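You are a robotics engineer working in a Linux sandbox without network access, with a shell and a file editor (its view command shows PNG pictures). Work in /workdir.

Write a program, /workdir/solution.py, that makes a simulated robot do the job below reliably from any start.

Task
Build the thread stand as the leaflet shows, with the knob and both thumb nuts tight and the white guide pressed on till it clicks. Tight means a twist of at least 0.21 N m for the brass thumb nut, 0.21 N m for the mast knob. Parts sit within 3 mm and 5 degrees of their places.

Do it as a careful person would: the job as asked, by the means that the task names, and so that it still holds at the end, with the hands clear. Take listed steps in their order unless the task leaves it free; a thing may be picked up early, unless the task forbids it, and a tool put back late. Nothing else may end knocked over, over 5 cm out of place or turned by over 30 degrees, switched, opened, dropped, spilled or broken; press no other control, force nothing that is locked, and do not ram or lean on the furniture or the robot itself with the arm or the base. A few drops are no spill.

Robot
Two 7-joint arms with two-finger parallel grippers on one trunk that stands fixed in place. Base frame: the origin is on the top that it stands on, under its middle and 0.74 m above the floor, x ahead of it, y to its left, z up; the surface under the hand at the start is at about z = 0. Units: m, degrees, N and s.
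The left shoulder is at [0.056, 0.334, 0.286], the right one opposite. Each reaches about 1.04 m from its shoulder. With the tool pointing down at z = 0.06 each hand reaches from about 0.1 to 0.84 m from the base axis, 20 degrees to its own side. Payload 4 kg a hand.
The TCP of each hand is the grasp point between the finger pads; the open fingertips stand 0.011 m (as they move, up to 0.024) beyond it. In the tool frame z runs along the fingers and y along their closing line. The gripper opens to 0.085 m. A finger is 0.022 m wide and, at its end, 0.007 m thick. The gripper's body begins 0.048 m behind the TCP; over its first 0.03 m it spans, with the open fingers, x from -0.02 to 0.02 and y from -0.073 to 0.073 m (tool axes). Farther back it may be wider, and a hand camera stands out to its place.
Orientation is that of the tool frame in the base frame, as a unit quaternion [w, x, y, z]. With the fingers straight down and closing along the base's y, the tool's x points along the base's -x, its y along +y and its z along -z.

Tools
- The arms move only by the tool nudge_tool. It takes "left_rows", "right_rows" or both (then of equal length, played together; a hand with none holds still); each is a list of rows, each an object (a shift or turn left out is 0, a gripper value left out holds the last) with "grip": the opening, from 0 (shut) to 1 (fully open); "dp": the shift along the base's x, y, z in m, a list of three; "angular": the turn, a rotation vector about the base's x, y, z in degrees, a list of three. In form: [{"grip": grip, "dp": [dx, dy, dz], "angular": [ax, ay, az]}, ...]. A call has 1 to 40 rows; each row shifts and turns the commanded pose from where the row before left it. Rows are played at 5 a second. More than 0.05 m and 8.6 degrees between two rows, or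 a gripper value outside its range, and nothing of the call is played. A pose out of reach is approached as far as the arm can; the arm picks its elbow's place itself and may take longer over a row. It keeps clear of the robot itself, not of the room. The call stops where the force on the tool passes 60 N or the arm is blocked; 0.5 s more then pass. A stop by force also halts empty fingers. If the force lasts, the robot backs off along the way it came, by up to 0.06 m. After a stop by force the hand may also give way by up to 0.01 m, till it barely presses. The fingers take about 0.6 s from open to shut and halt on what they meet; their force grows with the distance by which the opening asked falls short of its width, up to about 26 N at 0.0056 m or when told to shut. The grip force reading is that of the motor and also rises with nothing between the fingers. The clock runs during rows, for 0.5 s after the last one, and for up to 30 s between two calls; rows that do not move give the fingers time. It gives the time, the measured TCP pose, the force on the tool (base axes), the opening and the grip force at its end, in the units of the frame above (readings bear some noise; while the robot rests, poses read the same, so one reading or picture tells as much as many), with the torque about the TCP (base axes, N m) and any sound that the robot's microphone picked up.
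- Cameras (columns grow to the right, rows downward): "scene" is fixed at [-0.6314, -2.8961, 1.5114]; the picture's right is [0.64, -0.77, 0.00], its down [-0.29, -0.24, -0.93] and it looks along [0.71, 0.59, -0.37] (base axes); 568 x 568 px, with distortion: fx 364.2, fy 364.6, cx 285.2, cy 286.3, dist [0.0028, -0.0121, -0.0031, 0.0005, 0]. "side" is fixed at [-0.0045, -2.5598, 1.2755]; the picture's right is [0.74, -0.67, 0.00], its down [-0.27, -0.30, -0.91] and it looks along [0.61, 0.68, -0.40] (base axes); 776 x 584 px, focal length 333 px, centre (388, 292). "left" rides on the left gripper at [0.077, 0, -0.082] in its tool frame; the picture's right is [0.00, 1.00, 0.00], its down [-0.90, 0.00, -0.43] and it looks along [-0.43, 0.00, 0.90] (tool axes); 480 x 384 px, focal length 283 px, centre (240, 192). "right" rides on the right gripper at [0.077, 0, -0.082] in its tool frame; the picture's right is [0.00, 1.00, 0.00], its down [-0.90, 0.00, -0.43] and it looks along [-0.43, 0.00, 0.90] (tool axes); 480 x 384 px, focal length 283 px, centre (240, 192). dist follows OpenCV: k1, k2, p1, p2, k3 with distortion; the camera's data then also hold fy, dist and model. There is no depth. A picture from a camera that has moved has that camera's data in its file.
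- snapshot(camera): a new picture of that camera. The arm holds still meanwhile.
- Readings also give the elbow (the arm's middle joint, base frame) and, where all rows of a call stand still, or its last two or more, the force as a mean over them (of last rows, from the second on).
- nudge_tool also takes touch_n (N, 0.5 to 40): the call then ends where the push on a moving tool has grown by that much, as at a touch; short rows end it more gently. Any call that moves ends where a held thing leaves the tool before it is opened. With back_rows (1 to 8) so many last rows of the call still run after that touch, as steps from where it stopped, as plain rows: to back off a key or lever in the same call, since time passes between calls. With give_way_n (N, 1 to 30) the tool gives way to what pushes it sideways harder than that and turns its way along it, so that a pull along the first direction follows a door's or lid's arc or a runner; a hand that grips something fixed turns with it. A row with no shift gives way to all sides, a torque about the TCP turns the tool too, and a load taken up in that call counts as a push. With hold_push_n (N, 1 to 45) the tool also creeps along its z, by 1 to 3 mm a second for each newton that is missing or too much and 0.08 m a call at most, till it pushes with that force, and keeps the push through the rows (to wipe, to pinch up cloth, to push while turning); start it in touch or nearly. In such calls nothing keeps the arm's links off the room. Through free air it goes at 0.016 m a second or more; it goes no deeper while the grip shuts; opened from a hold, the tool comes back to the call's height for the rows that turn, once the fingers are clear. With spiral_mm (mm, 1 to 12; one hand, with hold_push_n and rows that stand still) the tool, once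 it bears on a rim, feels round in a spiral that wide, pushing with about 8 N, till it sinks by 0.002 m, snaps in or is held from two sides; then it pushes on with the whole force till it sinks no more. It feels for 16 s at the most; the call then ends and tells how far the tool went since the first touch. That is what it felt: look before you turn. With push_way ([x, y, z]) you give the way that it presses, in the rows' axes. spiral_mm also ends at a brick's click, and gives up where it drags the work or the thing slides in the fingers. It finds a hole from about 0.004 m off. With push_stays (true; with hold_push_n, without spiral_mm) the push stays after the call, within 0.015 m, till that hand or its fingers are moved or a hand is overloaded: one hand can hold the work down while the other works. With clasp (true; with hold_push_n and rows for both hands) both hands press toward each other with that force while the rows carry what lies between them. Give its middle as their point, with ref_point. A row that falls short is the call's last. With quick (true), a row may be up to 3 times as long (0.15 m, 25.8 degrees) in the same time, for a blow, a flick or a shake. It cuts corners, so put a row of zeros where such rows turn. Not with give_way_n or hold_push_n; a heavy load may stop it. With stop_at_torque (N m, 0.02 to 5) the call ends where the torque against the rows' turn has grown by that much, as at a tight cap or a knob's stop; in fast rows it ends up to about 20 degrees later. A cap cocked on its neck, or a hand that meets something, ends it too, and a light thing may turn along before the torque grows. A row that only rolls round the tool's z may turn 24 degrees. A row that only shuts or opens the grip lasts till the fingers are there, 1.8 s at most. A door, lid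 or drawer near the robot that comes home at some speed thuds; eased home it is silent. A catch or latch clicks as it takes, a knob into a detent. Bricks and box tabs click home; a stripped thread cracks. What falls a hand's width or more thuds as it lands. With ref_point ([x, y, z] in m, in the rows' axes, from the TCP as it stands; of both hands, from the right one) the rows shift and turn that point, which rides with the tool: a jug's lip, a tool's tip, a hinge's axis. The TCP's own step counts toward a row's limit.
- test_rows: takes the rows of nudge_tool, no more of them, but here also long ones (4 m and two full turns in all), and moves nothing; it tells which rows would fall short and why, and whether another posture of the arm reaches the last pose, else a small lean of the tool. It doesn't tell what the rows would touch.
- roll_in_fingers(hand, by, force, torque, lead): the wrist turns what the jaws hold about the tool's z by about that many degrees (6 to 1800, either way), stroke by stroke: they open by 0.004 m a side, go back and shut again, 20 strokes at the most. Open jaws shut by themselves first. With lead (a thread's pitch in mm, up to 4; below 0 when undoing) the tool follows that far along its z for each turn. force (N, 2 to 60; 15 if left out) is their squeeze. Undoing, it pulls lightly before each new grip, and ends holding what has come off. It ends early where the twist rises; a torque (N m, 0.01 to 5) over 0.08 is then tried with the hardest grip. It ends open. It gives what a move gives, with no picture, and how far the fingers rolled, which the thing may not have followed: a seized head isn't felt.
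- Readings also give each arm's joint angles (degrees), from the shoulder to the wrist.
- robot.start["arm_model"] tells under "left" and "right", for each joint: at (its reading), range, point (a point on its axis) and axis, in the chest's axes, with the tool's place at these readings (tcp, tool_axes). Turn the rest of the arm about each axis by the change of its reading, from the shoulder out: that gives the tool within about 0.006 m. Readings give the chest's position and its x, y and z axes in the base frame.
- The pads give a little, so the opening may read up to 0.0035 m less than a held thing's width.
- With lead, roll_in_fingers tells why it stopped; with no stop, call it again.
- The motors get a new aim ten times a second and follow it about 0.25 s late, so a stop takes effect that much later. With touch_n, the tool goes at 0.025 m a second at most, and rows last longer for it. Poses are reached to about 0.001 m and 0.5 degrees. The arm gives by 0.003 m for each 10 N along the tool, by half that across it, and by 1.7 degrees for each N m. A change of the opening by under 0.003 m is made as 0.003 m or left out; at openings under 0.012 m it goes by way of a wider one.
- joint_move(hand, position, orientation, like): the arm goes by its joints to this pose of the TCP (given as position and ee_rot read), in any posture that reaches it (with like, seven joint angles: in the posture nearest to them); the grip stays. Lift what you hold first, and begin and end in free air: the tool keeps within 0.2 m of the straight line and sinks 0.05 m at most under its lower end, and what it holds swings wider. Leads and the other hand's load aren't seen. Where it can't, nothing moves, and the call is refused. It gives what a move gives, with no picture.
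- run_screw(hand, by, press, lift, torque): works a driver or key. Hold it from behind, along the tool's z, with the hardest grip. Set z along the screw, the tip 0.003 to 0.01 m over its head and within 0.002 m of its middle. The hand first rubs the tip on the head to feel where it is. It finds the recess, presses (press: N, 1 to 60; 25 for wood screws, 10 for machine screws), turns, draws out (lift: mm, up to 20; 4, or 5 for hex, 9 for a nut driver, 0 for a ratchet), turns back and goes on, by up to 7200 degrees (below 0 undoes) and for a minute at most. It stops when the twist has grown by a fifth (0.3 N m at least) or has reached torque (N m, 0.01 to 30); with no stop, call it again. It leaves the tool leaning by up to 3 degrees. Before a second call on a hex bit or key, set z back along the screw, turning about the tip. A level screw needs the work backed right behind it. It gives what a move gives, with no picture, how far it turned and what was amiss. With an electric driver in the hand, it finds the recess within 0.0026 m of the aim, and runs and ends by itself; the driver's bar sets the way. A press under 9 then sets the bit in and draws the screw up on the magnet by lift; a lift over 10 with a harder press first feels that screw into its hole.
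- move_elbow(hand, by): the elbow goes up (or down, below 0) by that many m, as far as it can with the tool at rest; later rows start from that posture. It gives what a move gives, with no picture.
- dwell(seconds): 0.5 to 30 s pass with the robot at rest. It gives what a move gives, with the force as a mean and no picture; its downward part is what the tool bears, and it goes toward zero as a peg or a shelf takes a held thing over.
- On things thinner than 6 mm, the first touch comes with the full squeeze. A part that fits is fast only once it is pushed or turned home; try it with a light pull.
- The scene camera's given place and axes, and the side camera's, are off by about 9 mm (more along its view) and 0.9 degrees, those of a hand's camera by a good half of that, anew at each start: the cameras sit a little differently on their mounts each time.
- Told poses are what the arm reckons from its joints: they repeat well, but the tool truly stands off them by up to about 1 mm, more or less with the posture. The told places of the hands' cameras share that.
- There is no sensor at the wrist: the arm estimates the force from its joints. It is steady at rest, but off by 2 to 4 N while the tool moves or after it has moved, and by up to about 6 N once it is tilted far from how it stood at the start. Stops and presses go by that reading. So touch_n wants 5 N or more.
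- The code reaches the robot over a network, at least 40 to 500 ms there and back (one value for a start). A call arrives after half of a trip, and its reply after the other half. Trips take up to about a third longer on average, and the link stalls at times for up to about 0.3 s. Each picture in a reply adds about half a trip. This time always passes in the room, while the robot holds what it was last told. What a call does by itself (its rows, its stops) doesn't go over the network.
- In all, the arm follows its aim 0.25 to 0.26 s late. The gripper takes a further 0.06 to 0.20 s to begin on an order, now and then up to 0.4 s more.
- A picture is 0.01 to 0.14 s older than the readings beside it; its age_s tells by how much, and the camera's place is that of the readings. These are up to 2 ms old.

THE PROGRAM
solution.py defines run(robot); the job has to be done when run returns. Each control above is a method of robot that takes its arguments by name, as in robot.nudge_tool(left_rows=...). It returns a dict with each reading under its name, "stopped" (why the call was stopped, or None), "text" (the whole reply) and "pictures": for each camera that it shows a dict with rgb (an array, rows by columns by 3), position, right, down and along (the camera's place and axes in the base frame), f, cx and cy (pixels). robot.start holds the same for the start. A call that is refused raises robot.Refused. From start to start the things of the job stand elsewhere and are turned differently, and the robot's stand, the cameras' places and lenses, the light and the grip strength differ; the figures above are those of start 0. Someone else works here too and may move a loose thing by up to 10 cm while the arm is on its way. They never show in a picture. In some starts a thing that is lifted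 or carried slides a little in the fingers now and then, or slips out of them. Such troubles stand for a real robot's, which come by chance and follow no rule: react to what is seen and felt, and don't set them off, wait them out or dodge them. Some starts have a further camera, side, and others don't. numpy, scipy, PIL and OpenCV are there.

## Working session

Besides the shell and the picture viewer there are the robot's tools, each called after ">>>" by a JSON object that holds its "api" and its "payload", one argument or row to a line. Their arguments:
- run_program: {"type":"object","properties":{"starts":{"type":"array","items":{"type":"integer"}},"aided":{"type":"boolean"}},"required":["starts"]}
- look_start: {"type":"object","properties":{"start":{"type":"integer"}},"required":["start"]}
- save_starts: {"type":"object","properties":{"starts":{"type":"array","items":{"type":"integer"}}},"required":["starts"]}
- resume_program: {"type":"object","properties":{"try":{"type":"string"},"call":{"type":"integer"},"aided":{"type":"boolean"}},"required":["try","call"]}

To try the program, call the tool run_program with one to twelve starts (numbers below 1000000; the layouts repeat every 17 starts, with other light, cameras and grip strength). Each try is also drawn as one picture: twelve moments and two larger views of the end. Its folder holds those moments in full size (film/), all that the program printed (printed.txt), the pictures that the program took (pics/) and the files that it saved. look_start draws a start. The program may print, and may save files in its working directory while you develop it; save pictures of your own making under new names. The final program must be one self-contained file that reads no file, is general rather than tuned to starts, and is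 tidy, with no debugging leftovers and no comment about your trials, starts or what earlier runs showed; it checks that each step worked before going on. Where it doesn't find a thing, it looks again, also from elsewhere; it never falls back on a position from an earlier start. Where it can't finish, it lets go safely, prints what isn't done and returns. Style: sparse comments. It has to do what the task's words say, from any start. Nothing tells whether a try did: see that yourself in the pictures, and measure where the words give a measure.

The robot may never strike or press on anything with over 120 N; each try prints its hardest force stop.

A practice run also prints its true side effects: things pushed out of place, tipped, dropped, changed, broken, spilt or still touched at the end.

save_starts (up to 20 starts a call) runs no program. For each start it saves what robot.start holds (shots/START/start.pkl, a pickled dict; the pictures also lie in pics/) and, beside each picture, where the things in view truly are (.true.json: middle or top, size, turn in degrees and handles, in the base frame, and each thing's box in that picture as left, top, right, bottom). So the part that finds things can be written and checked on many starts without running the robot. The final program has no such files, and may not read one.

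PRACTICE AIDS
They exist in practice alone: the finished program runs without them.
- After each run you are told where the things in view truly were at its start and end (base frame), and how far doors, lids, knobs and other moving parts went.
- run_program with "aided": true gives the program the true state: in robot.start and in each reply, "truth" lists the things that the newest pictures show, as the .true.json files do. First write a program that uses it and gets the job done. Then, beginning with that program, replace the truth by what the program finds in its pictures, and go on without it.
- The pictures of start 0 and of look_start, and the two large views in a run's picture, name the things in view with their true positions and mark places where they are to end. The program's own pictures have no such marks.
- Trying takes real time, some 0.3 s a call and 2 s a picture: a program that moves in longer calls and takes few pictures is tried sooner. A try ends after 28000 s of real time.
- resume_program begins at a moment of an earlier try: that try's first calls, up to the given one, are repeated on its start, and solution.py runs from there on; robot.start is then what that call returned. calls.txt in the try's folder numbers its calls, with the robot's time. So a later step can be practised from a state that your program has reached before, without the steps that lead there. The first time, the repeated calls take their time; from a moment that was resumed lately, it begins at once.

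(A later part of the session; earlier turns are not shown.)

>>> {"api": "run_program", "payload": {
  "starts": [1,2,3,5,6,8,9,10,11,12,13,16],
  "aided": true
}}

```text
start 1: the program crashed; ended at 24 s after 8 calls; force stops 0; side effects: none; picture: runs/012_start1/film.png
truly, at the start (base frame, m): cone holder middle [0.273, -0.265, 0.027], turned -106.0 degrees; tension disc middle [0.422, -0.005, 0.021], turned 45.0 degrees; tension disc middle [0.378, -0.049, 0.021], turned 45.0 degrees; purple yarn cone middle [0.323, -0.004, 0.065], turned -130.0 degrees; tension spring middle [0.337, -0.09, 0.028], turned 45.0 degrees; cork pad middle [0.893, 0.211, 0.005], turned -53.0 degrees; tension disc middle [0.641, 0.214, 0.021], turned 45.0 degrees; cone holder middle [0.568, 0.452, 0.015], turned -114.0 degrees; tension disc middle [0.685, 0.258, 0.021], turned 45.0 degrees; tension spring middle [0.726, 0.299, 0.028], turned 45.0 degrees; green mast middle [0.343, -0.194, 0.075], turned 45.0 degrees; orange yarn cone middle [0.761, 0.482, 0.056], turned -106.0 degrees; silver mast middle [0.831, 0.293, 0.079], turned 45.0 degrees; guide arm middle [0.595, 0.041, 0.022], turned 45.0 degrees; china guide middle [0.491, 0.259, 0.018], turned 97.0 degrees; mast knob middle [0.697, 0.136, 0.021], turned -137.0 degrees
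truly, at the end (base frame, m): cone holder middle [0.273, -0.265, 0.027], turned -106.0 degrees; tension disc middle [0.422, -0.005, 0.021], turned 45.0 degrees; tension disc middle [0.378, -0.049, 0.021], turned 45.0 degrees; purple yarn cone middle [0.323, -0.004, 0.065], turned -130.0 degrees; tension spring middle [0.337, -0.09, 0.028], turned 45.0 degrees; cork pad middle [0.893, 0.211, 0.005], turned -53.0 degrees; tension disc middle [0.641, 0.214, 0.021], turned 45.0 degrees; cone holder middle [0.568, 0.452, 0.015], turned -114.0 degrees; tension disc middle [0.685, 0.258, 0.021], turned 45.0 degrees; tension spring middle [0.726, 0.299, 0.028], turned 45.0 degrees; green mast middle [0.343, -0.194, 0.075], turned 45.0 degrees; orange yarn cone middle [0.761, 0.482, 0.056], turned -106.0 degrees; silver mast middle [0.831, 0.293, 0.079], turned 45.0 degrees; guide arm middle [0.595, 0.041, 0.022], turned 45.0 degrees; china guide middle [0.491, 0.259, 0.018], turned 97.0 degrees; brass thumb nut middle [0.298, -0.179, 0.016], turned 156.0 degrees
Traceback (most recent call last):
  File "solution.py", line 831, in run
    s.get_bearings()
    ~~~~~~~~~~~~~~^^
  File "solution.py", line 799, in get_bearings
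    bench.base.pose = bench.board = bench.rack.pose = self.find_board()
                                                      ~~~~~~~~~~~~~~~^^
  File "solution.py", line 783, in find_board
    view = self.look_at(arm, np.array([x, y, 0]), 0.46, 0)
  File "solution.py", line 766, in look_at
    return self.look(arm)
           ~~~~~~~~~^^^^^
  File "solution.py", line 759, in look
    self.views = self.views[-19:] + [arm.look()]
                                     ~~~~~~~~^^
  File "solution.py", line 818, in look
    v = _look(self)
  File "solution.py", line 548, in look
    reply = self.read(self.robot.snapshot(camera=self.hand))
  File "solution.py", line 473, in read
    w, x, y, z = reply[self.hand + '_ee_rot']
                 ~~~~~^^^^^^^^^^^^^^^^^^^^^^^
KeyError: 'right_ee_rot'

start 2: the program crashed; ended at 24 s after 8 calls; force stops 0; side effects: none; picture: runs/012_start2/film.png
truly, at the start (base frame, m): cone holder middle [0.276, 0.035, 0.036], turned 1.0 degrees; cork pad middle [0.407, -0.166, 0.014], turned -41.0 degrees; tension disc middle [0.422, -0.005, 0.021], turned 45.0 degrees; tension disc middle [0.378, -0.049, 0.021], turned 45.0 degrees; purple yarn cone middle [0.211, -0.182, 0.06], turned 168.0 degrees; tension spring middle [0.337, -0.09, 0.028], turned 45.0 degrees; cork pad middle [0.614, 0.363, 0.014], turned -142.0 degrees; tension disc middle [0.641, 0.214, 0.021], turned 45.0 degrees; cone holder middle [0.914, 0.259, 0.027], turned 12.0 degrees; tension disc middle [0.685, 0.258, 0.021], turned 45.0 degrees; tension spring middle [0.726, 0.299, 0.028], turned 45.0 degrees; green mast middle [0.343, -0.194, 0.075], turned 45.0 degrees; orange yarn cone middle [0.715, 0.438, 0.065], turned -43.0 degrees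; silver mast middle [0.831, 0.293, 0.079], turned 45.0 degrees; guide arm middle [0.595, 0.041, 0.022], turned 45.0 degrees; china guide middle [0.495, 0.271, 0.018], turned 160.0 degrees
truly, at the end (base frame, m): cone holder middle [0.276, 0.035, 0.036], turned 1.0 degrees; cork pad middle [0.407, -0.166, 0.014], turned -41.0 degrees; tension disc middle [0.422, -0.005, 0.021], turned 45.0 degrees; tension disc middle [0.378, -0.049, 0.021], turned 45.0 degrees; purple yarn cone middle [0.211, -0.182, 0.06], turned 168.0 degrees; tension spring middle [0.337, -0.09, 0.028], turned 45.0 degrees; cork pad middle [0.614, 0.363, 0.014], turned -142.0 degrees; tension disc middle [0.641, 0.214, 0.021], turned 45.0 degrees; cone holder middle [0.914, 0.259, 0.027], turned 12.0 degrees; tension disc middle [0.685, 0.258, 0.021], turned 45.0 degrees; tension spring middle [0.726, 0.299, 0.028], turned 45.0 degrees; green mast middle [0.343, -0.194, 0.075], turned 45.0 degrees; orange yarn cone middle [0.715, 0.438, 0.065], turned -43.0 degrees; silver mast middle [0.831, 0.293, 0.079], turned 45.0 degrees; guide arm middle [0.595, 0.041, 0.022], turned 45.0 degrees; china guide middle [0.495, 0.271, 0.018], turned 160.0 degrees
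Traceback (most recent call last):
  File "solution.py", line 831, in run
    s.get_bearings()
    ~~~~~~~~~~~~~~^^
  File "solution.py", line 799, in get_bearings
    bench.base.pose = bench.board = bench.rack.pose = self.find_board()
                                                      ~~~~~~~~~~~~~~~^^
  File "solution.py", line 783, in find_board
    view = self.look_at(arm, np.array([x, y, 0]), 0.46, 0)
  File "solution.py", line 766, in look_at
    return self.look(arm)
           ~~~~~~~~~^^^^^
  File "solution.py", line 759, in look
    self.views = self.views[-19:] + [arm.look()]
                                     ~~~~~~~~^^
  File "solution.py", line 818, in look
    v = _look(self)
  File "solution.py", line 548, in look
    reply = self.read(self.robot.snapshot(camera=self.hand))
  File "solution.py", line 473, in read
    w, x, y, z = reply[self.hand + '_ee_rot']
                 ~~~~~^^^^^^^^^^^^^^^^^^^^^^^
KeyError: 'right_ee_rot'

start 3: the program crashed; ended at 23 s after 8 calls; force stops 0; side effects: none; picture: runs/012_start3/film.png
truly, at the start (base frame, m): cone holder middle [0.131, -0.158, 0.027], turned -18.0 degrees; cork pad middle [0.426, -0.179, 0.014], turned -89.0 degrees; tension disc middle [0.387, -0.04, 0.021], turned 45.0 degrees; tension disc middle [0.343, -0.084, 0.021], turned 45.0 degrees; purple yarn cone middle [0.25, -0.005, 0.065], turned 73.0 degrees; cork pad middle [0.709, 0.168, 0.014], turned 45.0 degrees; tension disc middle [0.606, 0.179, 0.021], turned 45.0 degrees; cone holder middle [0.706, 0.381, 0.036], turned -84.0 degrees; tension disc middle [0.65, 0.223, 0.021], turned 45.0 degrees; green mast middle [0.308, -0.23, 0.075], turned 45.0 degrees; orange yarn cone middle [0.845, 0.152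, 0.056], turned -70.0 degrees; silver mast middle [0.795, 0.258, 0.079], turned 45.0 degrees; guide arm middle [0.56, 0.006, 0.022], turned 45.0 degrees; china guide middle [0.496, -0.076, 0.018], turned -64.0 degrees; brass thumb nut middle [0.516, 0.451, 0.007], turned -118.0 degrees; thread stand base middle [0.474, 0.092, 0.054], turned 45.0 degrees
truly, at the end (base frame, m): cone holder middle [0.131, -0.158, 0.027], turned -18.0 degrees; cork pad middle [0.426, -0.179, 0.014], turned -89.0 degrees; tension disc middle [0.387, -0.04, 0.021], turned 45.0 degrees; tension disc middle [0.343, -0.084, 0.021], turned 45.0 degrees; purple yarn cone middle [0.25, -0.005, 0.065], turned 73.0 degrees; tension spring middle [0.302, -0.125, 0.028], turned 45.0 degrees; cork pad middle [0.709, 0.168, 0.014], turned 45.0 degrees; tension disc middle [0.606, 0.179, 0.021], turned 45.0 degrees; cone holder middle [0.706, 0.381, 0.036], turned -84.0 degrees; green mast middle [0.308, -0.23, 0.075], turned 45.0 degrees; orange yarn cone middle [0.845, 0.152, 0.056], turned -70.0 degrees; silver mast middle [0.795, 0.258, 0.079], turned 45.0 degrees; guide arm middle [0.56, 0.006, 0.022], turned 45.0 degrees; china guide middle [0.496, -0.076, 0.018], turned -64.0 degrees; brass thumb nut middle [0.263, -0.164, 0.016], turned 45.0 degrees; brass thumb nut middle [0.516, 0.451, 0.007], turned -118.0 degrees
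Traceback (most recent call last):
  File "solution.py", line 831, in run
    s.get_bearings()
    ~~~~~~~~~~~~~~^^
  File "solution.py", line 799, in get_bearings
    bench.base.pose = bench.board = bench.rack.pose = self.find_board()
                                                      ~~~~~~~~~~~~~~~^^
  File "solution.py", line 783, in find_board
    view = self.look_at(arm, np.array([x, y, 0]), 0.46, 0)
  File "solution.py", line 766, in look_at
    return self.look(arm)
           ~~~~~~~~~^^^^^
  File "solution.py", line 759, in look
    self.views = self.views[-19:] + [arm.look()]
                                     ~~~~~~~~^^
  File "solution.py", line 818, in look
    v = _look(self)
  File "solution.py", line 548, in look
    reply = self.read(self.robot.snapshot(camera=self.hand))
  File "solution.py", line 473, in read
    w, x, y, z = reply[self.hand + '_ee_rot']
                 ~~~~~^^^^^^^^^^^^^^^^^^^^^^^
KeyError: 'right_ee_rot'

start 5: the program crashed; ended at 25 s after 8 calls; force stops 0; side effects: none; picture: runs/012_start5/film.png
truly, at the start (base frame, m): cone holder middle [0.117, -0.227, 0.027], turned -125.0 degrees; tension disc middle [0.351, -0.005, 0.021], turned 45.0 degrees; tension disc middle [0.308, -0.049, 0.021], turned 45.0 degrees; purple yarn cone middle [0.102, -0.099, 0.065], turned 87.0 degrees; cork pad middle [0.833, 0.332, 0.01], turned 164.0 degrees; tension disc middle [0.571, 0.214, 0.021], turned 45.0 degrees; cone holder middle [0.79, 0.163, 0.027], turned 10.0 degrees; tension disc middle [0.614, 0.258, 0.021], turned 45.0 degrees; tension spring middle [0.655, 0.299, 0.028], turned 45.0 degrees; green mast middle [0.272, -0.194, 0.075], turned 45.0 degrees; orange yarn cone middle [0.693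, 0.106, 0.056], turned -59.0 degrees; silver mast middle [0.76, 0.293, 0.079], turned 45.0 degrees; guide arm middle [0.525, 0.041, 0.022], turned 45.0 degrees; china guide middle [0.305, 0.137, 0.018], turned 158.0 degrees; mast knob middle [0.496, 0.274, 0.021], turned -134.0 degrees; brass thumb nut middle [0.624, 0.4, 0.016], turned -96.0 degrees
truly, at the end (base frame, m): cone holder middle [0.117, -0.227, 0.027], turned -125.0 degrees; cork pad middle [0.239, 0.018, 0.014], turned 59.0 degrees; tension disc middle [0.351, -0.005, 0.021], turned 45.0 degrees; tension disc middle [0.308, -0.049, 0.021], turned 45.0 degrees; purple yarn cone middle [0.102, -0.099, 0.065], turned 87.0 degrees; tension spring middle [0.267, -0.09, 0.028], turned 45.0 degrees; cork pad middle [0.833, 0.332, 0.01], turned 164.0 degrees; tension disc middle [0.571, 0.214, 0.021], turned 45.0 degrees; cone holder middle [0.79, 0.163, 0.027], turned 10.0 degrees; tension disc middle [0.614, 0.258, 0.021], turned 45.0 degrees; tension spring middle [0.655, 0.299, 0.028], turned 45.0 degrees; green mast middle [0.272, -0.194, 0.075], turned 45.0 degrees; orange yarn cone middle [0.693, 0.106, 0.056], turned -59.0 degrees; silver mast middle [0.76, 0.293, 0.079], turned 45.0 degrees; guide arm middle [0.525, 0.041, 0.022], turned 45.0 degrees; china guide middle [0.305, 0.137, 0.018], turned 158.0 degrees
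Traceback (most recent call last):
  File "solution.py", line 831, in run
    s.get_bearings()
    ~~~~~~~~~~~~~~^^
  File "solution.py", line 799, in get_bearings
    bench.base.pose = bench.board = bench.rack.pose = self.find_board()
                                                      ~~~~~~~~~~~~~~~^^
  File "solution.py", line 783, in find_board
    view = self.look_at(arm, np.array([x, y, 0]), 0.46, 0)
  File "solution.py", line 766, in look_at
    return self.look(arm)
           ~~~~~~~~~^^^^^
  File "solution.py", line 759, in look
    self.views = self.views[-19:] + [arm.look()]
                                     ~~~~~~~~^^
  File "solution.py", line 818, in look
    v = _look(self)
  File "solution.py", line 548, in look
    reply = self.read(self.robot.snapshot(camera=self.hand))
  File "solution.py", line 473, in read
    w, x, y, z = reply[self.hand + '_ee_rot']
                 ~~~~~^^^^^^^^^^^^^^^^^^^^^^^
KeyError: 'right_ee_rot'

start 6: the program crashed; ended at 23 s after 8 calls; force stops 0; side effects: none; picture: runs/012_start6/film.png
truly, at the start (base frame, m): cone holder middle [0.158, -0.186, 0.031], turned 143.0 degrees; cork pad middle [0.395, -0.175, 0.014], turned -167.0 degrees; tension disc middle [0.387, -0.04, 0.021], turned 45.0 degrees; tension disc middle [0.343, -0.084, 0.021], turned 45.0 degrees; purple yarn cone middle [0.215, -0.049, 0.065], turned 113.0 degrees; tension spring middle [0.302, -0.125, 0.028], turned 45.0 degrees; cork pad middle [0.702, 0.008, 0.005], turned -82.0 degrees; tension disc middle [0.606, 0.179, 0.021], turned 45.0 degrees; cone holder middle [0.877, 0.241, 0.031], turned 169.0 degrees; tension disc middle [0.65, 0.223, 0.021], turned 45.0 degrees; tension spring middle [0.691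, 0.264, 0.028], turned 45.0 degrees; green mast middle [0.308, -0.23, 0.075], turned 45.0 degrees; orange yarn cone middle [0.626, 0.369, 0.065], turned -174.0 degrees; silver mast middle [0.795, 0.258, 0.079], turned 45.0 degrees; guide arm middle [0.56, 0.006, 0.022], turned 45.0 degrees; china guide middle [0.463, -0.111, 0.018], turned -177.0 degrees
truly, at the end (base frame, m): cone holder middle [0.158, -0.186, 0.031], turned 143.0 degrees; cork pad middle [0.395, -0.175, 0.014], turned -167.0 degrees; tension disc middle [0.387, -0.04, 0.021], turned 45.0 degrees; tension disc middle [0.343, -0.084, 0.021], turned 45.0 degrees; purple yarn cone middle [0.215, -0.049, 0.065], turned 113.0 degrees; tension spring middle [0.302, -0.125, 0.028], turned 45.0 degrees; cork pad middle [0.702, 0.008, 0.005], turned -82.0 degrees; tension disc middle [0.606, 0.179, 0.021], turned 45.0 degrees; cone holder middle [0.877, 0.241, 0.031], turned 169.0 degrees; tension disc middle [0.65, 0.223, 0.021], turned 45.0 degrees; tension spring middle [0.691, 0.264, 0.028], turned 45.0 degrees; green mast middle [0.308, -0.23, 0.075], turned 45.0 degrees; orange yarn cone middle [0.626, 0.369, 0.065], turned -174.0 degrees; silver mast middle [0.795, 0.258, 0.079], turned 45.0 degrees; guide arm middle [0.56, 0.006, 0.022], turned 45.0 degrees; china guide middle [0.463, -0.111, 0.018], turned -177.0 degrees
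Traceback (most recent call last):
  File "solution.py", line 831, in run
    s.get_bearings()
    ~~~~~~~~~~~~~~^^
  File "solution.py", line 799, in get_bearings
    bench.base.pose = bench.board = bench.rack.pose = self.find_board()
                                                      ~~~~~~~~~~~~~~~^^
  File "solution.py", line 783, in find_board
    view = self.look_at(arm, np.array([x, y, 0]), 0.46, 0)
  File "solution.py", line 766, in look_at
    return self.look(arm)
           ~~~~~~~~~^^^^^
  File "solution.py", line 759, in look
    self.views = self.views[-19:] + [arm.look()]
                                     ~~~~~~~~^^
  File "solution.py", line 818, in look
    v = _look(self)
  File "solution.py", line 548, in look
    reply = self.read(self.robot.snapshot(camera=self.hand))
  File "solution.py", line 473, in read
    w, x, y, z = reply[self.hand + '_ee_rot']
                 ~~~~~^^^^^^^^^^^^^^^^^^^^^^^
KeyError: 'right_ee_rot'

start 8: the program crashed; ended at 27 s after 8 calls; force stops 0; side effects: none; picture: runs/012_start8/film.png
truly, at the start (base frame, m): cork pad middle [0.404, -0.183, 0.014], turned 111.0 degrees; tension disc middle [0.387, -0.04, 0.021], turned 45.0 degrees; tension disc middle [0.343, -0.084, 0.021], turned 45.0 degrees; purple yarn cone middle [0.129, -0.209, 0.056], turned -39.0 degrees; tension spring middle [0.302, -0.125, 0.028], turned 45.0 degrees; cork pad middle [0.599, 0.282, 0.014], turned 42.0 degrees; tension disc middle [0.606, 0.179, 0.021], turned 45.0 degrees; cone holder middle [0.564, 0.376, 0.032], turned -60.0 degrees; tension disc middle [0.65, 0.223, 0.021], turned 45.0 degrees; tension spring middle [0.691, 0.264, 0.028], turned 45.0 degrees; green mast middle [0.308, -0.23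, 0.075], turned 45.0 degrees; orange yarn cone middle [0.634, 0.456, 0.061], turned -70.0 degrees; silver mast middle [0.795, 0.258, 0.079], turned 45.0 degrees; guide arm middle [0.56, 0.006, 0.022], turned 45.0 degrees; china guide middle [0.458, -0.074, 0.018], turned 171.0 degrees; mast knob middle [0.518, 0.241, 0.021], turned 85.0 degrees
truly, at the end (base frame, m): cone holder middle [0.151, -0.118, 0.036], turned 142.0 degrees; cork pad middle [0.404, -0.183, 0.014], turned 111.0 degrees; tension disc middle [0.387, -0.04, 0.021], turned 45.0 degrees; tension disc middle [0.343, -0.084, 0.021], turned 45.0 degrees; purple yarn cone middle [0.129, -0.209, 0.056], turned -39.0 degrees; tension spring middle [0.302, -0.125, 0.028], turned 45.0 degrees; cork pad middle [0.599, 0.282, 0.014], turned 42.0 degrees; tension disc middle [0.606, 0.179, 0.021], turned 45.0 degrees; cone holder middle [0.564, 0.376, 0.032], turned -60.0 degrees; tension disc middle [0.65, 0.223, 0.021], turned 45.0 degrees; tension spring middle [0.691, 0.264, 0.028], turned 45.0 degrees; green mast middle [0.308, -0.23, 0.075], turned 45.0 degrees; orange yarn cone middle [0.634, 0.456, 0.061], turned -70.0 degrees; silver mast middle [0.795, 0.258, 0.079], turned 45.0 degrees; guide arm middle [0.56, 0.006, 0.022], turned 45.0 degrees; china guide middle [0.458, -0.074, 0.018], turned 171.0 degrees
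Traceback (most recent call last):
  File "solution.py", line 831, in run
    s.get_bearings()
    ~~~~~~~~~~~~~~^^
  File "solution.py", line 799, in get_bearings
    bench.base.pose = bench.board = bench.rack.pose = self.find_board()
                                                      ~~~~~~~~~~~~~~~^^
  File "solution.py", line 783, in find_board
    view = self.look_at(arm, np.array([x, y, 0]), 0.46, 0)
  File "solution.py", line 766, in look_at
    return self.look(arm)
           ~~~~~~~~~^^^^^
  File "solution.py", line 759, in look
    self.views = self.views[-19:] + [arm.look()]
                                     ~~~~~~~~^^
  File "solution.py", line 818, in look
    v = _look(self)
  File "solution.py", line 548, in look
    reply = self.read(self.robot.snapshot(camera=self.hand))
  File "solution.py", line 473, in read
    w, x, y, z = reply[self.hand + '_ee_rot']
                 ~~~~~^^^^^^^^^^^^^^^^^^^^^^^
KeyError: 'right_ee_rot'

start 9: the program crashed; ended at 26 s after 8 calls; force stops 0; side effects: none; picture: runs/012_start9/film.png
truly, at the start (base frame, m): cone holder middle [0.392, -0.081, 0.036], turned -164.0 degrees; cork pad middle [0.201, -0.189, 0.005], turned -159.0 degrees; tension disc middle [0.387, 0.03, 0.021], turned 45.0 degrees; tension disc middle [0.343, -0.013, 0.021], turned 45.0 degrees; purple yarn cone middle [0.15, -0.034, 0.065], turned -133.0 degrees; cork pad middle [0.745, 0.146, 0.005], turned -13.0 degrees; tension disc middle [0.606, 0.25, 0.021], turned 45.0 degrees; cone holder middle [0.691, 0.257, 0.036], turned 129.0 degrees; tension disc middle [0.65, 0.293, 0.021], turned 45.0 degrees; tension spring middle [0.691, 0.334, 0.028], turned 45.0 degrees; green mast middle [0.308, -0.159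, 0.075], turned 45.0 degrees; orange yarn cone middle [0.504, 0.506, 0.056], turned 52.0 degrees; silver mast middle [0.795, 0.329, 0.079], turned 45.0 degrees; guide arm middle [0.56, 0.076, 0.022], turned 45.0 degrees; china guide middle [0.353, 0.183, 0.018], turned 74.0 degrees; mast knob middle [0.547, 0.337, 0.021], turned -75.0 degrees
truly, at the end (base frame, m): cone holder middle [0.392, -0.081, 0.036], turned -164.0 degrees; cork pad middle [0.201, -0.189, 0.005], turned -159.0 degrees; tension disc middle [0.387, 0.03, 0.021], turned 45.0 degrees; tension disc middle [0.343, -0.013, 0.021], turned 45.0 degrees; purple yarn cone middle [0.15, -0.034, 0.065], turned -133.0 degrees; tension spring middle [0.302, -0.054, 0.028], turned 45.0 degrees; cork pad middle [0.745, 0.146, 0.005], turned -13.0 degrees; tension disc middle [0.606, 0.25, 0.021], turned 45.0 degrees; cone holder middle [0.691, 0.257, 0.036], turned 129.0 degrees; tension disc middle [0.65, 0.293, 0.021], turned 45.0 degrees; tension spring middle [0.691, 0.334, 0.028], turned 45.0 degrees; green mast middle [0.308, -0.159, 0.075], turned 45.0 degrees; orange yarn cone middle [0.504, 0.506, 0.056], turned 52.0 degrees; silver mast middle [0.795, 0.329, 0.079], turned 45.0 degrees; guide arm middle [0.56, 0.076, 0.022], turned 45.0 degrees; china guide middle [0.353, 0.183, 0.018], turned 74.0 degrees
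Traceback (most recent call last):
  File "solution.py", line 831, in run
    s.get_bearings()
    ~~~~~~~~~~~~~~^^
  File "solution.py", line 799, in get_bearings
    bench.base.pose = bench.board = bench.rack.pose = self.find_board()
                                                      ~~~~~~~~~~~~~~~^^
  File "solution.py", line 783, in find_board
    view = self.look_at(arm, np.array([x, y, 0]), 0.46, 0)
  File "solution.py", line 766, in look_at
    return self.look(arm)
           ~~~~~~~~~^^^^^
  File "solution.py", line 759, in look
    self.views = self.views[-19:] + [arm.look()]
                                     ~~~~~~~~^^
  File "solution.py", line 818, in look
    v = _look(self)
  File "solution.py", line 548, in look
    reply = self.read(self.robot.snapshot(camera=self.hand))
  File "solution.py", line 473, in read
    w, x, y, z = reply[self.hand + '_ee_rot']
                 ~~~~~^^^^^^^^^^^^^^^^^^^^^^^
KeyError: 'right_ee_rot'

start 10: the program crashed; ended at 24 s after 8 calls; force stops 0; side effects: none; picture: runs/012_start10/film.png
truly, at the start (base frame, m): cone holder middle [0.272, -0.067, 0.036], turned -135.0 degrees; cork pad middle [0.39, -0.182, 0.014], turned 18.0 degrees; tension disc middle [0.387, -0.04, 0.021], turned 45.0 degrees; tension disc middle [0.343, -0.084, 0.021], turned 45.0 degrees; purple yarn cone middle [0.172, -0.084, 0.065], turned -98.0 degrees; tension spring middle [0.302, -0.125, 0.028], turned 45.0 degrees; cork pad middle [0.742, 0.064, 0.005], turned 66.0 degrees; tension disc middle [0.606, 0.179, 0.021], turned 45.0 degrees; cone holder middle [0.679, -0.017, 0.027], turned 79.0 degrees; tension disc middle [0.65, 0.223, 0.021], turned 45.0 degrees; tension spring middle [0.691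, 0.264, 0.028], turned 45.0 degrees; green mast middle [0.308, -0.23, 0.075], turned 45.0 degrees; orange yarn cone middle [0.588, 0.367, 0.065], turned 27.0 degrees; silver mast middle [0.795, 0.258, 0.079], turned 45.0 degrees; guide arm middle [0.56, 0.006, 0.022], turned 45.0 degrees; china guide middle [0.32, 0.044, 0.018], turned 150.0 degrees
truly, at the end (base frame, m): cone holder middle [0.272, -0.067, 0.036], turned -135.0 degrees; cork pad middle [0.39, -0.182, 0.014], turned 18.0 degrees; tension disc middle [0.387, -0.04, 0.021], turned 45.0 degrees; tension disc middle [0.343, -0.084, 0.021], turned 45.0 degrees; purple yarn cone middle [0.172, -0.084, 0.065], turned -98.0 degrees; tension spring middle [0.302, -0.125, 0.028], turned 45.0 degrees; cork pad middle [0.742, 0.064, 0.005], turned 66.0 degrees; tension disc middle [0.606, 0.179, 0.021], turned 45.0 degrees; cone holder middle [0.679, -0.017, 0.027], turned 79.0 degrees; tension disc middle [0.65, 0.223, 0.021], turned 45.0 degrees; tension spring middle [0.691, 0.264, 0.028], turned 45.0 degrees; green mast middle [0.308, -0.23, 0.075], turned 45.0 degrees; orange yarn cone middle [0.588, 0.367, 0.065], turned 27.0 degrees; silver mast middle [0.795, 0.258, 0.079], turned 45.0 degrees; guide arm middle [0.56, 0.006, 0.022], turned 45.0 degrees; china guide middle [0.32, 0.044, 0.018], turned 150.0 degrees
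Traceback (most recent call last):
  File "solution.py", line 831, in run
    s.get_bearings()
    ~~~~~~~~~~~~~~^^
  File "solution.py", line 799, in get_bearings
    bench.base.pose = bench.board = bench.rack.pose = self.find_board()
                                                      ~~~~~~~~~~~~~~~^^
  File "solution.py", line 783, in find_board
    view = self.look_at(arm, np.array([x, y, 0]), 0.46, 0)
  File "solution.py", line 766, in look_at
    return self.look(arm)
           ~~~~~~~~~^^^^^
  File "solution.py", line 759, in look
    self.views = self.views[-19:] + [arm.look()]
                                     ~~~~~~~~^^
  File "solution.py", line 818, in look
    v = _look(self)
  File "solution.py", line 548, in look
    reply = self.read(self.robot.snapshot(camera=self.hand))
  File "solution.py", line 473, in read
    w, x, y, z = reply[self.hand + '_ee_rot']
                 ~~~~~^^^^^^^^^^^^^^^^^^^^^^^
KeyError: 'right_ee_rot'

start 11: the program crashed; ended at 27 s after 8 calls; force stops 0; side effects: none; picture: runs/012_start11/film.png
truly, at the start (base frame, m): cone holder middle [0.363, -0.215, 0.036], turned 122.0 degrees; cork pad middle [0.282, -0.296, 0.012], turned -137.0 degrees; tension disc middle [0.387, -0.04, 0.021], turned 45.0 degrees; tension disc middle [0.343, -0.084, 0.021], turned 45.0 degrees; purple yarn cone middle [0.154, -0.2, 0.06], turned 56.0 degrees; cork pad middle [0.63, -0.049, 0.005], turned 58.0 degrees; tension disc middle [0.606, 0.179, 0.021], turned 45.0 degrees; cone holder middle [0.672, 0.483, 0.027], turned 68.0 degrees; tension disc middle [0.65, 0.223, 0.021], turned 45.0 degrees; tension spring middle [0.691, 0.264, 0.028], turned 45.0 degrees; green mast middle [0.308, -0.23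, 0.075], turned 45.0 degrees; orange yarn cone middle [0.766, 0.325, 0.065], turned -76.0 degrees; silver mast middle [0.795, 0.258, 0.079], turned 45.0 degrees; guide arm middle [0.56, 0.006, 0.022], turned 45.0 degrees; china guide middle [0.314, 0.064, 0.018], turned -93.0 degrees; mast knob middle [0.676, 0.117, 0.021], turned 20.0 degrees
truly, at the end (base frame, m): cone holder middle [0.363, -0.215, 0.036], turned 122.0 degrees; cork pad middle [0.282, -0.296, 0.012], turned -137.0 degrees; tension disc middle [0.387, -0.04, 0.021], turned 45.0 degrees; tension disc middle [0.343, -0.084, 0.021], turned 45.0 degrees; purple yarn cone middle [0.154, -0.2, 0.06], turned 56.0 degrees; tension spring middle [0.302, -0.125, 0.028], turned 45.0 degrees; cork pad middle [0.63, -0.049, 0.005], turned 58.0 degrees; tension disc middle [0.606, 0.179, 0.021], turned 45.0 degrees; cone holder middle [0.672, 0.483, 0.027], turned 68.0 degrees; tension disc middle [0.65, 0.223, 0.021], turned 45.0 degrees; tension spring middle [0.691, 0.264, 0.028], turned 45.0 degrees; green mast middle [0.308, -0.23, 0.075], turned 45.0 degrees; orange yarn cone middle [0.766, 0.325, 0.065], turned -76.0 degrees; silver mast middle [0.795, 0.258, 0.079], turned 45.0 degrees; guide arm middle [0.56, 0.006, 0.022], turned 45.0 degrees; china guide middle [0.314, 0.064, 0.018], turned -93.0 degrees
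Traceback (most recent call last):
  File "solution.py", line 831, in run
    s.get_bearings()
    ~~~~~~~~~~~~~~^^
  File "solution.py", line 799, in get_bearings
    bench.base.pose = bench.board = bench.rack.pose = self.find_board()
                                                      ~~~~~~~~~~~~~~~^^
  File "solution.py", line 783, in find_board
    view = self.look_at(arm, np.array([x, y, 0]), 0.46, 0)
  File "solution.py", line 766, in look_at
    return self.look(arm)
           ~~~~~~~~~^^^^^
  File "solution.py", line 759, in look
    self.views = self.views[-19:] + [arm.look()]
                                     ~~~~~~~~^^
  File "solution.py", line 818, in look
    v = _look(self)
  File "solution.py", line 548, in look
    reply = self.read(self.robot.snapshot(camera=self.hand))
  File "solution.py", line 473, in read
    w, x, y, z = reply[self.hand + '_ee_rot']
                 ~~~~~^^^^^^^^^^^^^^^^^^^^^^^
KeyError: 'right_ee_rot'

start 12: the program crashed; ended at 24 s after 8 calls; force stops 0; side effects: none; picture: runs/012_start12/film.png
truly, at the start (base frame, m): cone holder middle [0.117, -0.178, 0.019], turned -56.0 degrees; purple yarn cone middle [0.246, 0.0, 0.065], turned 1.0 degrees; cork pad middle [0.741, 0.443, 0.005], turned 0.0 degrees; tension disc middle [0.571, 0.214, 0.021], turned 45.0 degrees; cone holder middle [0.81, 0.276, 0.036], turned 178.0 degrees; tension disc middle [0.614, 0.258, 0.021], turned 45.0 degrees; green mast middle [0.272, -0.194, 0.075], turned 45.0 degrees; orange yarn cone middle [0.468, 0.525, 0.056], turned -173.0 degrees; silver mast middle [0.76, 0.293, 0.079], turned 45.0 degrees; guide arm middle [0.525, 0.041, 0.022], turned 45.0 degrees; mast knob middle [0.494, 0.294, 0.021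], turned -33.0 degrees; brass thumb nut middle [0.538, -0.054, 0.007], turned 100.0 degrees; thread stand leaflet middle [0.294, 0.307, 0.133], turned 44.0 degrees
truly, at the end (base frame, m): cone holder middle [0.117, -0.178, 0.019], turned -56.0 degrees; tension disc middle [0.351, -0.005, 0.021], turned 45.0 degrees; tension disc middle [0.308, -0.049, 0.021], turned 45.0 degrees; purple yarn cone middle [0.246, 0.0, 0.065], turned 1.0 degrees; tension spring middle [0.267, -0.09, 0.028], turned 45.0 degrees; cork pad middle [0.741, 0.443, 0.005], turned 0.0 degrees; tension disc middle [0.571, 0.214, 0.021], turned 45.0 degrees; cone holder middle [0.81, 0.276, 0.036], turned 178.0 degrees; tension disc middle [0.614, 0.258, 0.021], turned 45.0 degrees; green mast middle [0.272, -0.194, 0.075], turned 45.0 degrees; orange yarn cone middle [0.468, 0.525, 0.056], turned -173.0 degrees; silver mast middle [0.76, 0.293, 0.079], turned 45.0 degrees; guide arm middle [0.525, 0.041, 0.022], turned 45.0 degrees; china guide middle [0.34, 0.169, 0.018], turned -46.0 degrees; mast knob middle [0.494, 0.294, 0.021], turned -33.0 degrees; brass thumb nut middle [0.294, -0.123, 0.016], turned -173.0 degrees
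Traceback (most recent call last):
  File "solution.py", line 831, in run
    s.get_bearings()
    ~~~~~~~~~~~~~~^^
  File "solution.py", line 799, in get_bearings
    bench.base.pose = bench.board = bench.rack.pose = self.find_board()
                                                      ~~~~~~~~~~~~~~~^^
  File "solution.py", line 783, in find_board
    view = self.look_at(arm, np.array([x, y, 0]), 0.46, 0)
  File "solution.py", line 766, in look_at
    return self.look(arm)
           ~~~~~~~~~^^^^^
  File "solution.py", line 759, in look
    self.views = self.views[-19:] + [arm.look()]
                                     ~~~~~~~~^^
  File "solution.py", line 818, in look
    v = _look(self)
  File "solution.py", line 548, in look
    reply = self.read(self.robot.snapshot(camera=self.hand))
  File "solution.py", line 473, in read
    w, x, y, z = reply[self.hand + '_ee_rot']
                 ~~~~~^^^^^^^^^^^^^^^^^^^^^^^
KeyError: 'right_ee_rot'

start 13: the program crashed; ended at 25 s after 8 calls; force stops 0; side effects: none; picture: runs/012_start13/film.png
truly, at the start (base frame, m): cone holder middle [0.173, -0.009, 0.036], turned -155.0 degrees; cork pad middle [0.358, -0.095, 0.014], turned -167.0 degrees; purple yarn cone middle [0.054, -0.12, 0.023], turned -61.0 degrees; cork pad middle [0.666, 0.529, 0.013], turned 49.0 degrees; tension disc middle [0.606, 0.25, 0.021], turned 45.0 degrees; tension disc middle [0.65, 0.293, 0.021], turned 45.0 degrees; tension spring middle [0.691, 0.334, 0.028], turned 45.0 degrees; green mast middle [0.308, -0.159, 0.075], turned 45.0 degrees; orange yarn cone middle [0.737, 0.443, 0.065], turned -179.0 degrees; silver mast middle [0.795, 0.329, 0.079], turned 45.0 degrees; guide arm middle [0.56,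 0.076, 0.022], turned 45.0 degrees; mast knob middle [0.555, 0.315, 0.021], turned 45.0 degrees; brass thumb nut middle [0.781, 0.286, 0.016], turned -111.0 degrees; thread stand leaflet middle [0.266, 0.295, 0.133], turned 44.0 degrees; thread stand base middle [0.474, 0.163, 0.054], turned 45.0 degrees
truly, at the end (base frame, m): cone holder middle [0.173, -0.009, 0.036], turned -155.0 degrees; cork pad middle [0.358, -0.095, 0.014], turned -167.0 degrees; tension disc middle [0.387, 0.03, 0.021], turned 45.0 degrees; tension disc middle [0.343, -0.013, 0.021], turned 45.0 degrees; purple yarn cone middle [0.054, -0.12, 0.023], turned -61.0 degrees; tension spring middle [0.302, -0.054, 0.028], turned 45.0 degrees; cork pad middle [0.666, 0.529, 0.013], turned 49.0 degrees; tension disc middle [0.606, 0.25, 0.021], turned 45.0 degrees; tension disc middle [0.65, 0.293, 0.021], turned 45.0 degrees; tension spring middle [0.691, 0.334, 0.028], turned 45.0 degrees; green mast middle [0.308, -0.159, 0.075], turned 45.0 degrees; orange yarn cone middle [0.737, 0.443, 0.065], turned -179.0 degrees; silver mast middle [0.795, 0.329, 0.079], turned 45.0 degrees; guide arm middle [0.56, 0.076, 0.022], turned 45.0 degrees; china guide middle [0.482, -0.021, 0.018], turned 171.0 degrees; mast knob middle [0.555, 0.315, 0.021], turned 45.0 degrees
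Traceback (most recent call last):
  File "solution.py", line 831, in run
    s.get_bearings()
    ~~~~~~~~~~~~~~^^
  File "solution.py", line 799, in get_bearings
    bench.base.pose = bench.board = bench.rack.pose = self.find_board()
                                                      ~~~~~~~~~~~~~~~^^
  File "solution.py", line 783, in find_board
    view = self.look_at(arm, np.array([x, y, 0]), 0.46, 0)
  File "solution.py", line 766, in look_at
    return self.look(arm)
           ~~~~~~~~~^^^^^
  File "solution.py", line 759, in look
    self.views = self.views[-19:] + [arm.look()]
                                     ~~~~~~~~^^
  File "solution.py", line 818, in look
    v = _look(self)
  File "solution.py", line 548, in look
    reply = self.read(self.robot.snapshot(camera=self.hand))
  File "solution.py", line 473, in read
    w, x, y, z = reply[self.hand + '_ee_rot']
                 ~~~~~^^^^^^^^^^^^^^^^^^^^^^^
KeyError: 'right_ee_rot'

start 16: the program crashed; ended at 25 s after 8 calls; force stops 0; side effects: none; picture: runs/012_start16/film.png
truly, at the start (base frame, m): cone holder middle [0.152, -0.173, 0.015], turned 129.0 degrees; cork pad middle [0.423, -0.11, 0.014], turned 109.0 degrees; tension disc middle [0.387, 0.03, 0.021], turned 45.0 degrees; tension disc middle [0.343, -0.013, 0.021], turned 45.0 degrees; purple yarn cone middle [0.214, -0.278, 0.024], turned 128.0 degrees; cork pad middle [0.54, -0.079, 0.005], turned -30.0 degrees; tension disc middle [0.606, 0.25, 0.021], turned 45.0 degrees; cone holder middle [0.572, 0.397, 0.036], turned -52.0 degrees; tension disc middle [0.65, 0.293, 0.021], turned 45.0 degrees; tension spring middle [0.691, 0.334, 0.028], turned 45.0 degrees; green mast middle [0.308, -0.159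, 0.075], turned 45.0 degrees; orange yarn cone middle [0.699, 0.408, 0.065], turned -42.0 degrees; silver mast middle [0.795, 0.329, 0.079], turned 45.0 degrees; guide arm middle [0.56, 0.076, 0.022], turned 45.0 degrees; china guide middle [0.429, 0.269, 0.018], turned -141.0 degrees; mast knob middle [0.531, 0.301, 0.021], turned -103.0 degrees
truly, at the end (base frame, m): cone holder middle [0.152, -0.173, 0.015], turned 129.0 degrees; cork pad middle [0.423, -0.11, 0.014], turned 109.0 degrees; tension disc middle [0.387, 0.03, 0.021], turned 45.0 degrees; tension disc middle [0.343, -0.013, 0.021], turned 45.0 degrees; purple yarn cone middle [0.214, -0.278, 0.024], turned 128.0 degrees; tension spring middle [0.302, -0.054, 0.028], turned 45.0 degrees; cork pad middle [0.54, -0.079, 0.005], turned -30.0 degrees; tension disc middle [0.606, 0.25, 0.021], turned 45.0 degrees; cone holder middle [0.572, 0.397, 0.036], turned -52.0 degrees; tension disc middle [0.65, 0.293, 0.021], turned 45.0 degrees; tension spring middle [0.691, 0.334, 0.028], turned 45.0 degrees; green mast middle [0.308, -0.159, 0.075], turned 45.0 degrees; orange yarn cone middle [0.699, 0.408, 0.065], turned -42.0 degrees; silver mast middle [0.795, 0.329, 0.079], turned 45.0 degrees; guide arm middle [0.56, 0.076, 0.022], turned 45.0 degrees; china guide middle [0.429, 0.269, 0.018], turned -141.0 degrees
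Traceback (most recent call last):
  File "solution.py", line 831, in run
    s.get_bearings()
    ~~~~~~~~~~~~~~^^
  File "solution.py", line 799, in get_bearings
    bench.base.pose = bench.board = bench.rack.pose = self.find_board()
                                                      ~~~~~~~~~~~~~~~^^
  File "solution.py", line 783, in find_board
    view = self.look_at(arm, np.array([x, y, 0]), 0.46, 0)
  File "solution.py", line 766, in look_at
    return self.look(arm)
           ~~~~~~~~~^^^^^
  File "solution.py", line 759, in look
    self.views = self.views[-19:] + [arm.look()]
                                     ~~~~~~~~^^
  File "solution.py", line 818, in look
    v = _look(self)
  File "solution.py", line 548, in look
    reply = self.read(self.robot.snapshot(camera=self.hand))
  File "solution.py", line 473, in read
    w, x, y, z = reply[self.hand + '_ee_rot']
                 ~~~~~^^^^^^^^^^^^^^^^^^^^^^^
KeyError: 'right_ee_rot'
```

```bash
cd /workdir; for d in runs/012*; do echo $d $(ls $d/v*.pkl | wc -l) $(ls -lt --time-style=full-iso $d/v*.pkl | awk '{print $7}' | cut -c1-8 | sed -n '$p;1p'); done; du -sh runs
```

```text
runs/012_start1 0
runs/012_start10 0
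runs/012_start11 0
runs/012_start12 0
runs/012_start13 0
runs/012_start16 0
runs/012_start2 0
runs/012_start3 0
runs/012_start5 0
runs/012_start6 0
runs/012_start8 0
runs/012_start9 0
211M	runsls: cannot access 'runs/012_start1/v*.pkl': No such file or directory
ls: cannot access 'runs/012_start1/v*.pkl': No such file or directory
ls: cannot access 'runs/012_start10/v*.pkl': No such file or directory
ls: cannot access 'runs/012_start10/v*.pkl': No such file or directory
ls: cannot access 'runs/012_start11/v*.pkl': No such file or directory
ls: cannot access 'runs/012_start11/v*.pkl': No such file or directory
ls: cannot access 'runs/012_start12/v*.pkl': No such file or directory
ls: cannot access 'runs/012_start12/v*.pkl': No such file or directory
ls: cannot access 'runs/012_start13/v*.pkl': No such file or directory
ls: cannot access 'runs/012_start13/v*.pkl': No such file or directory
ls: cannot access 'runs/012_start16/v*.pkl': No such file or directory
ls: cannot access 'runs/012_start16/v*.pkl': No such file or directory
ls: cannot access 'runs/012_start2/v*.pkl': No such file or directory
ls: cannot access 'runs/012_start2/v*.pkl': No such file or directory
ls: cannot access 'runs/012_start3/v*.pkl': No such file or directory
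ls: cannot access 'runs/012_start3/v*.pkl': No such file or directory
ls: cannot access 'runs/012_start5/v*.pkl': No such file or directory
ls: cannot access 'runs/012_start5/v*.pkl': No such file or directory
ls: cannot access 'runs/012_start6/v*.pkl': No such file or directory
ls: cannot access 'runs/012_start6/v*.pkl': No such file or directory
ls: cannot access 'runs/012_start8/v*.pkl': No such file or directory
ls: cannot access 'runs/012_start8/v*.pkl': No such file or directory
ls: cannot access 'runs/012_start9/v*.pkl': No such file or directory
ls: cannot access 'runs/012_start9/v*.pkl': No such file or directory
```

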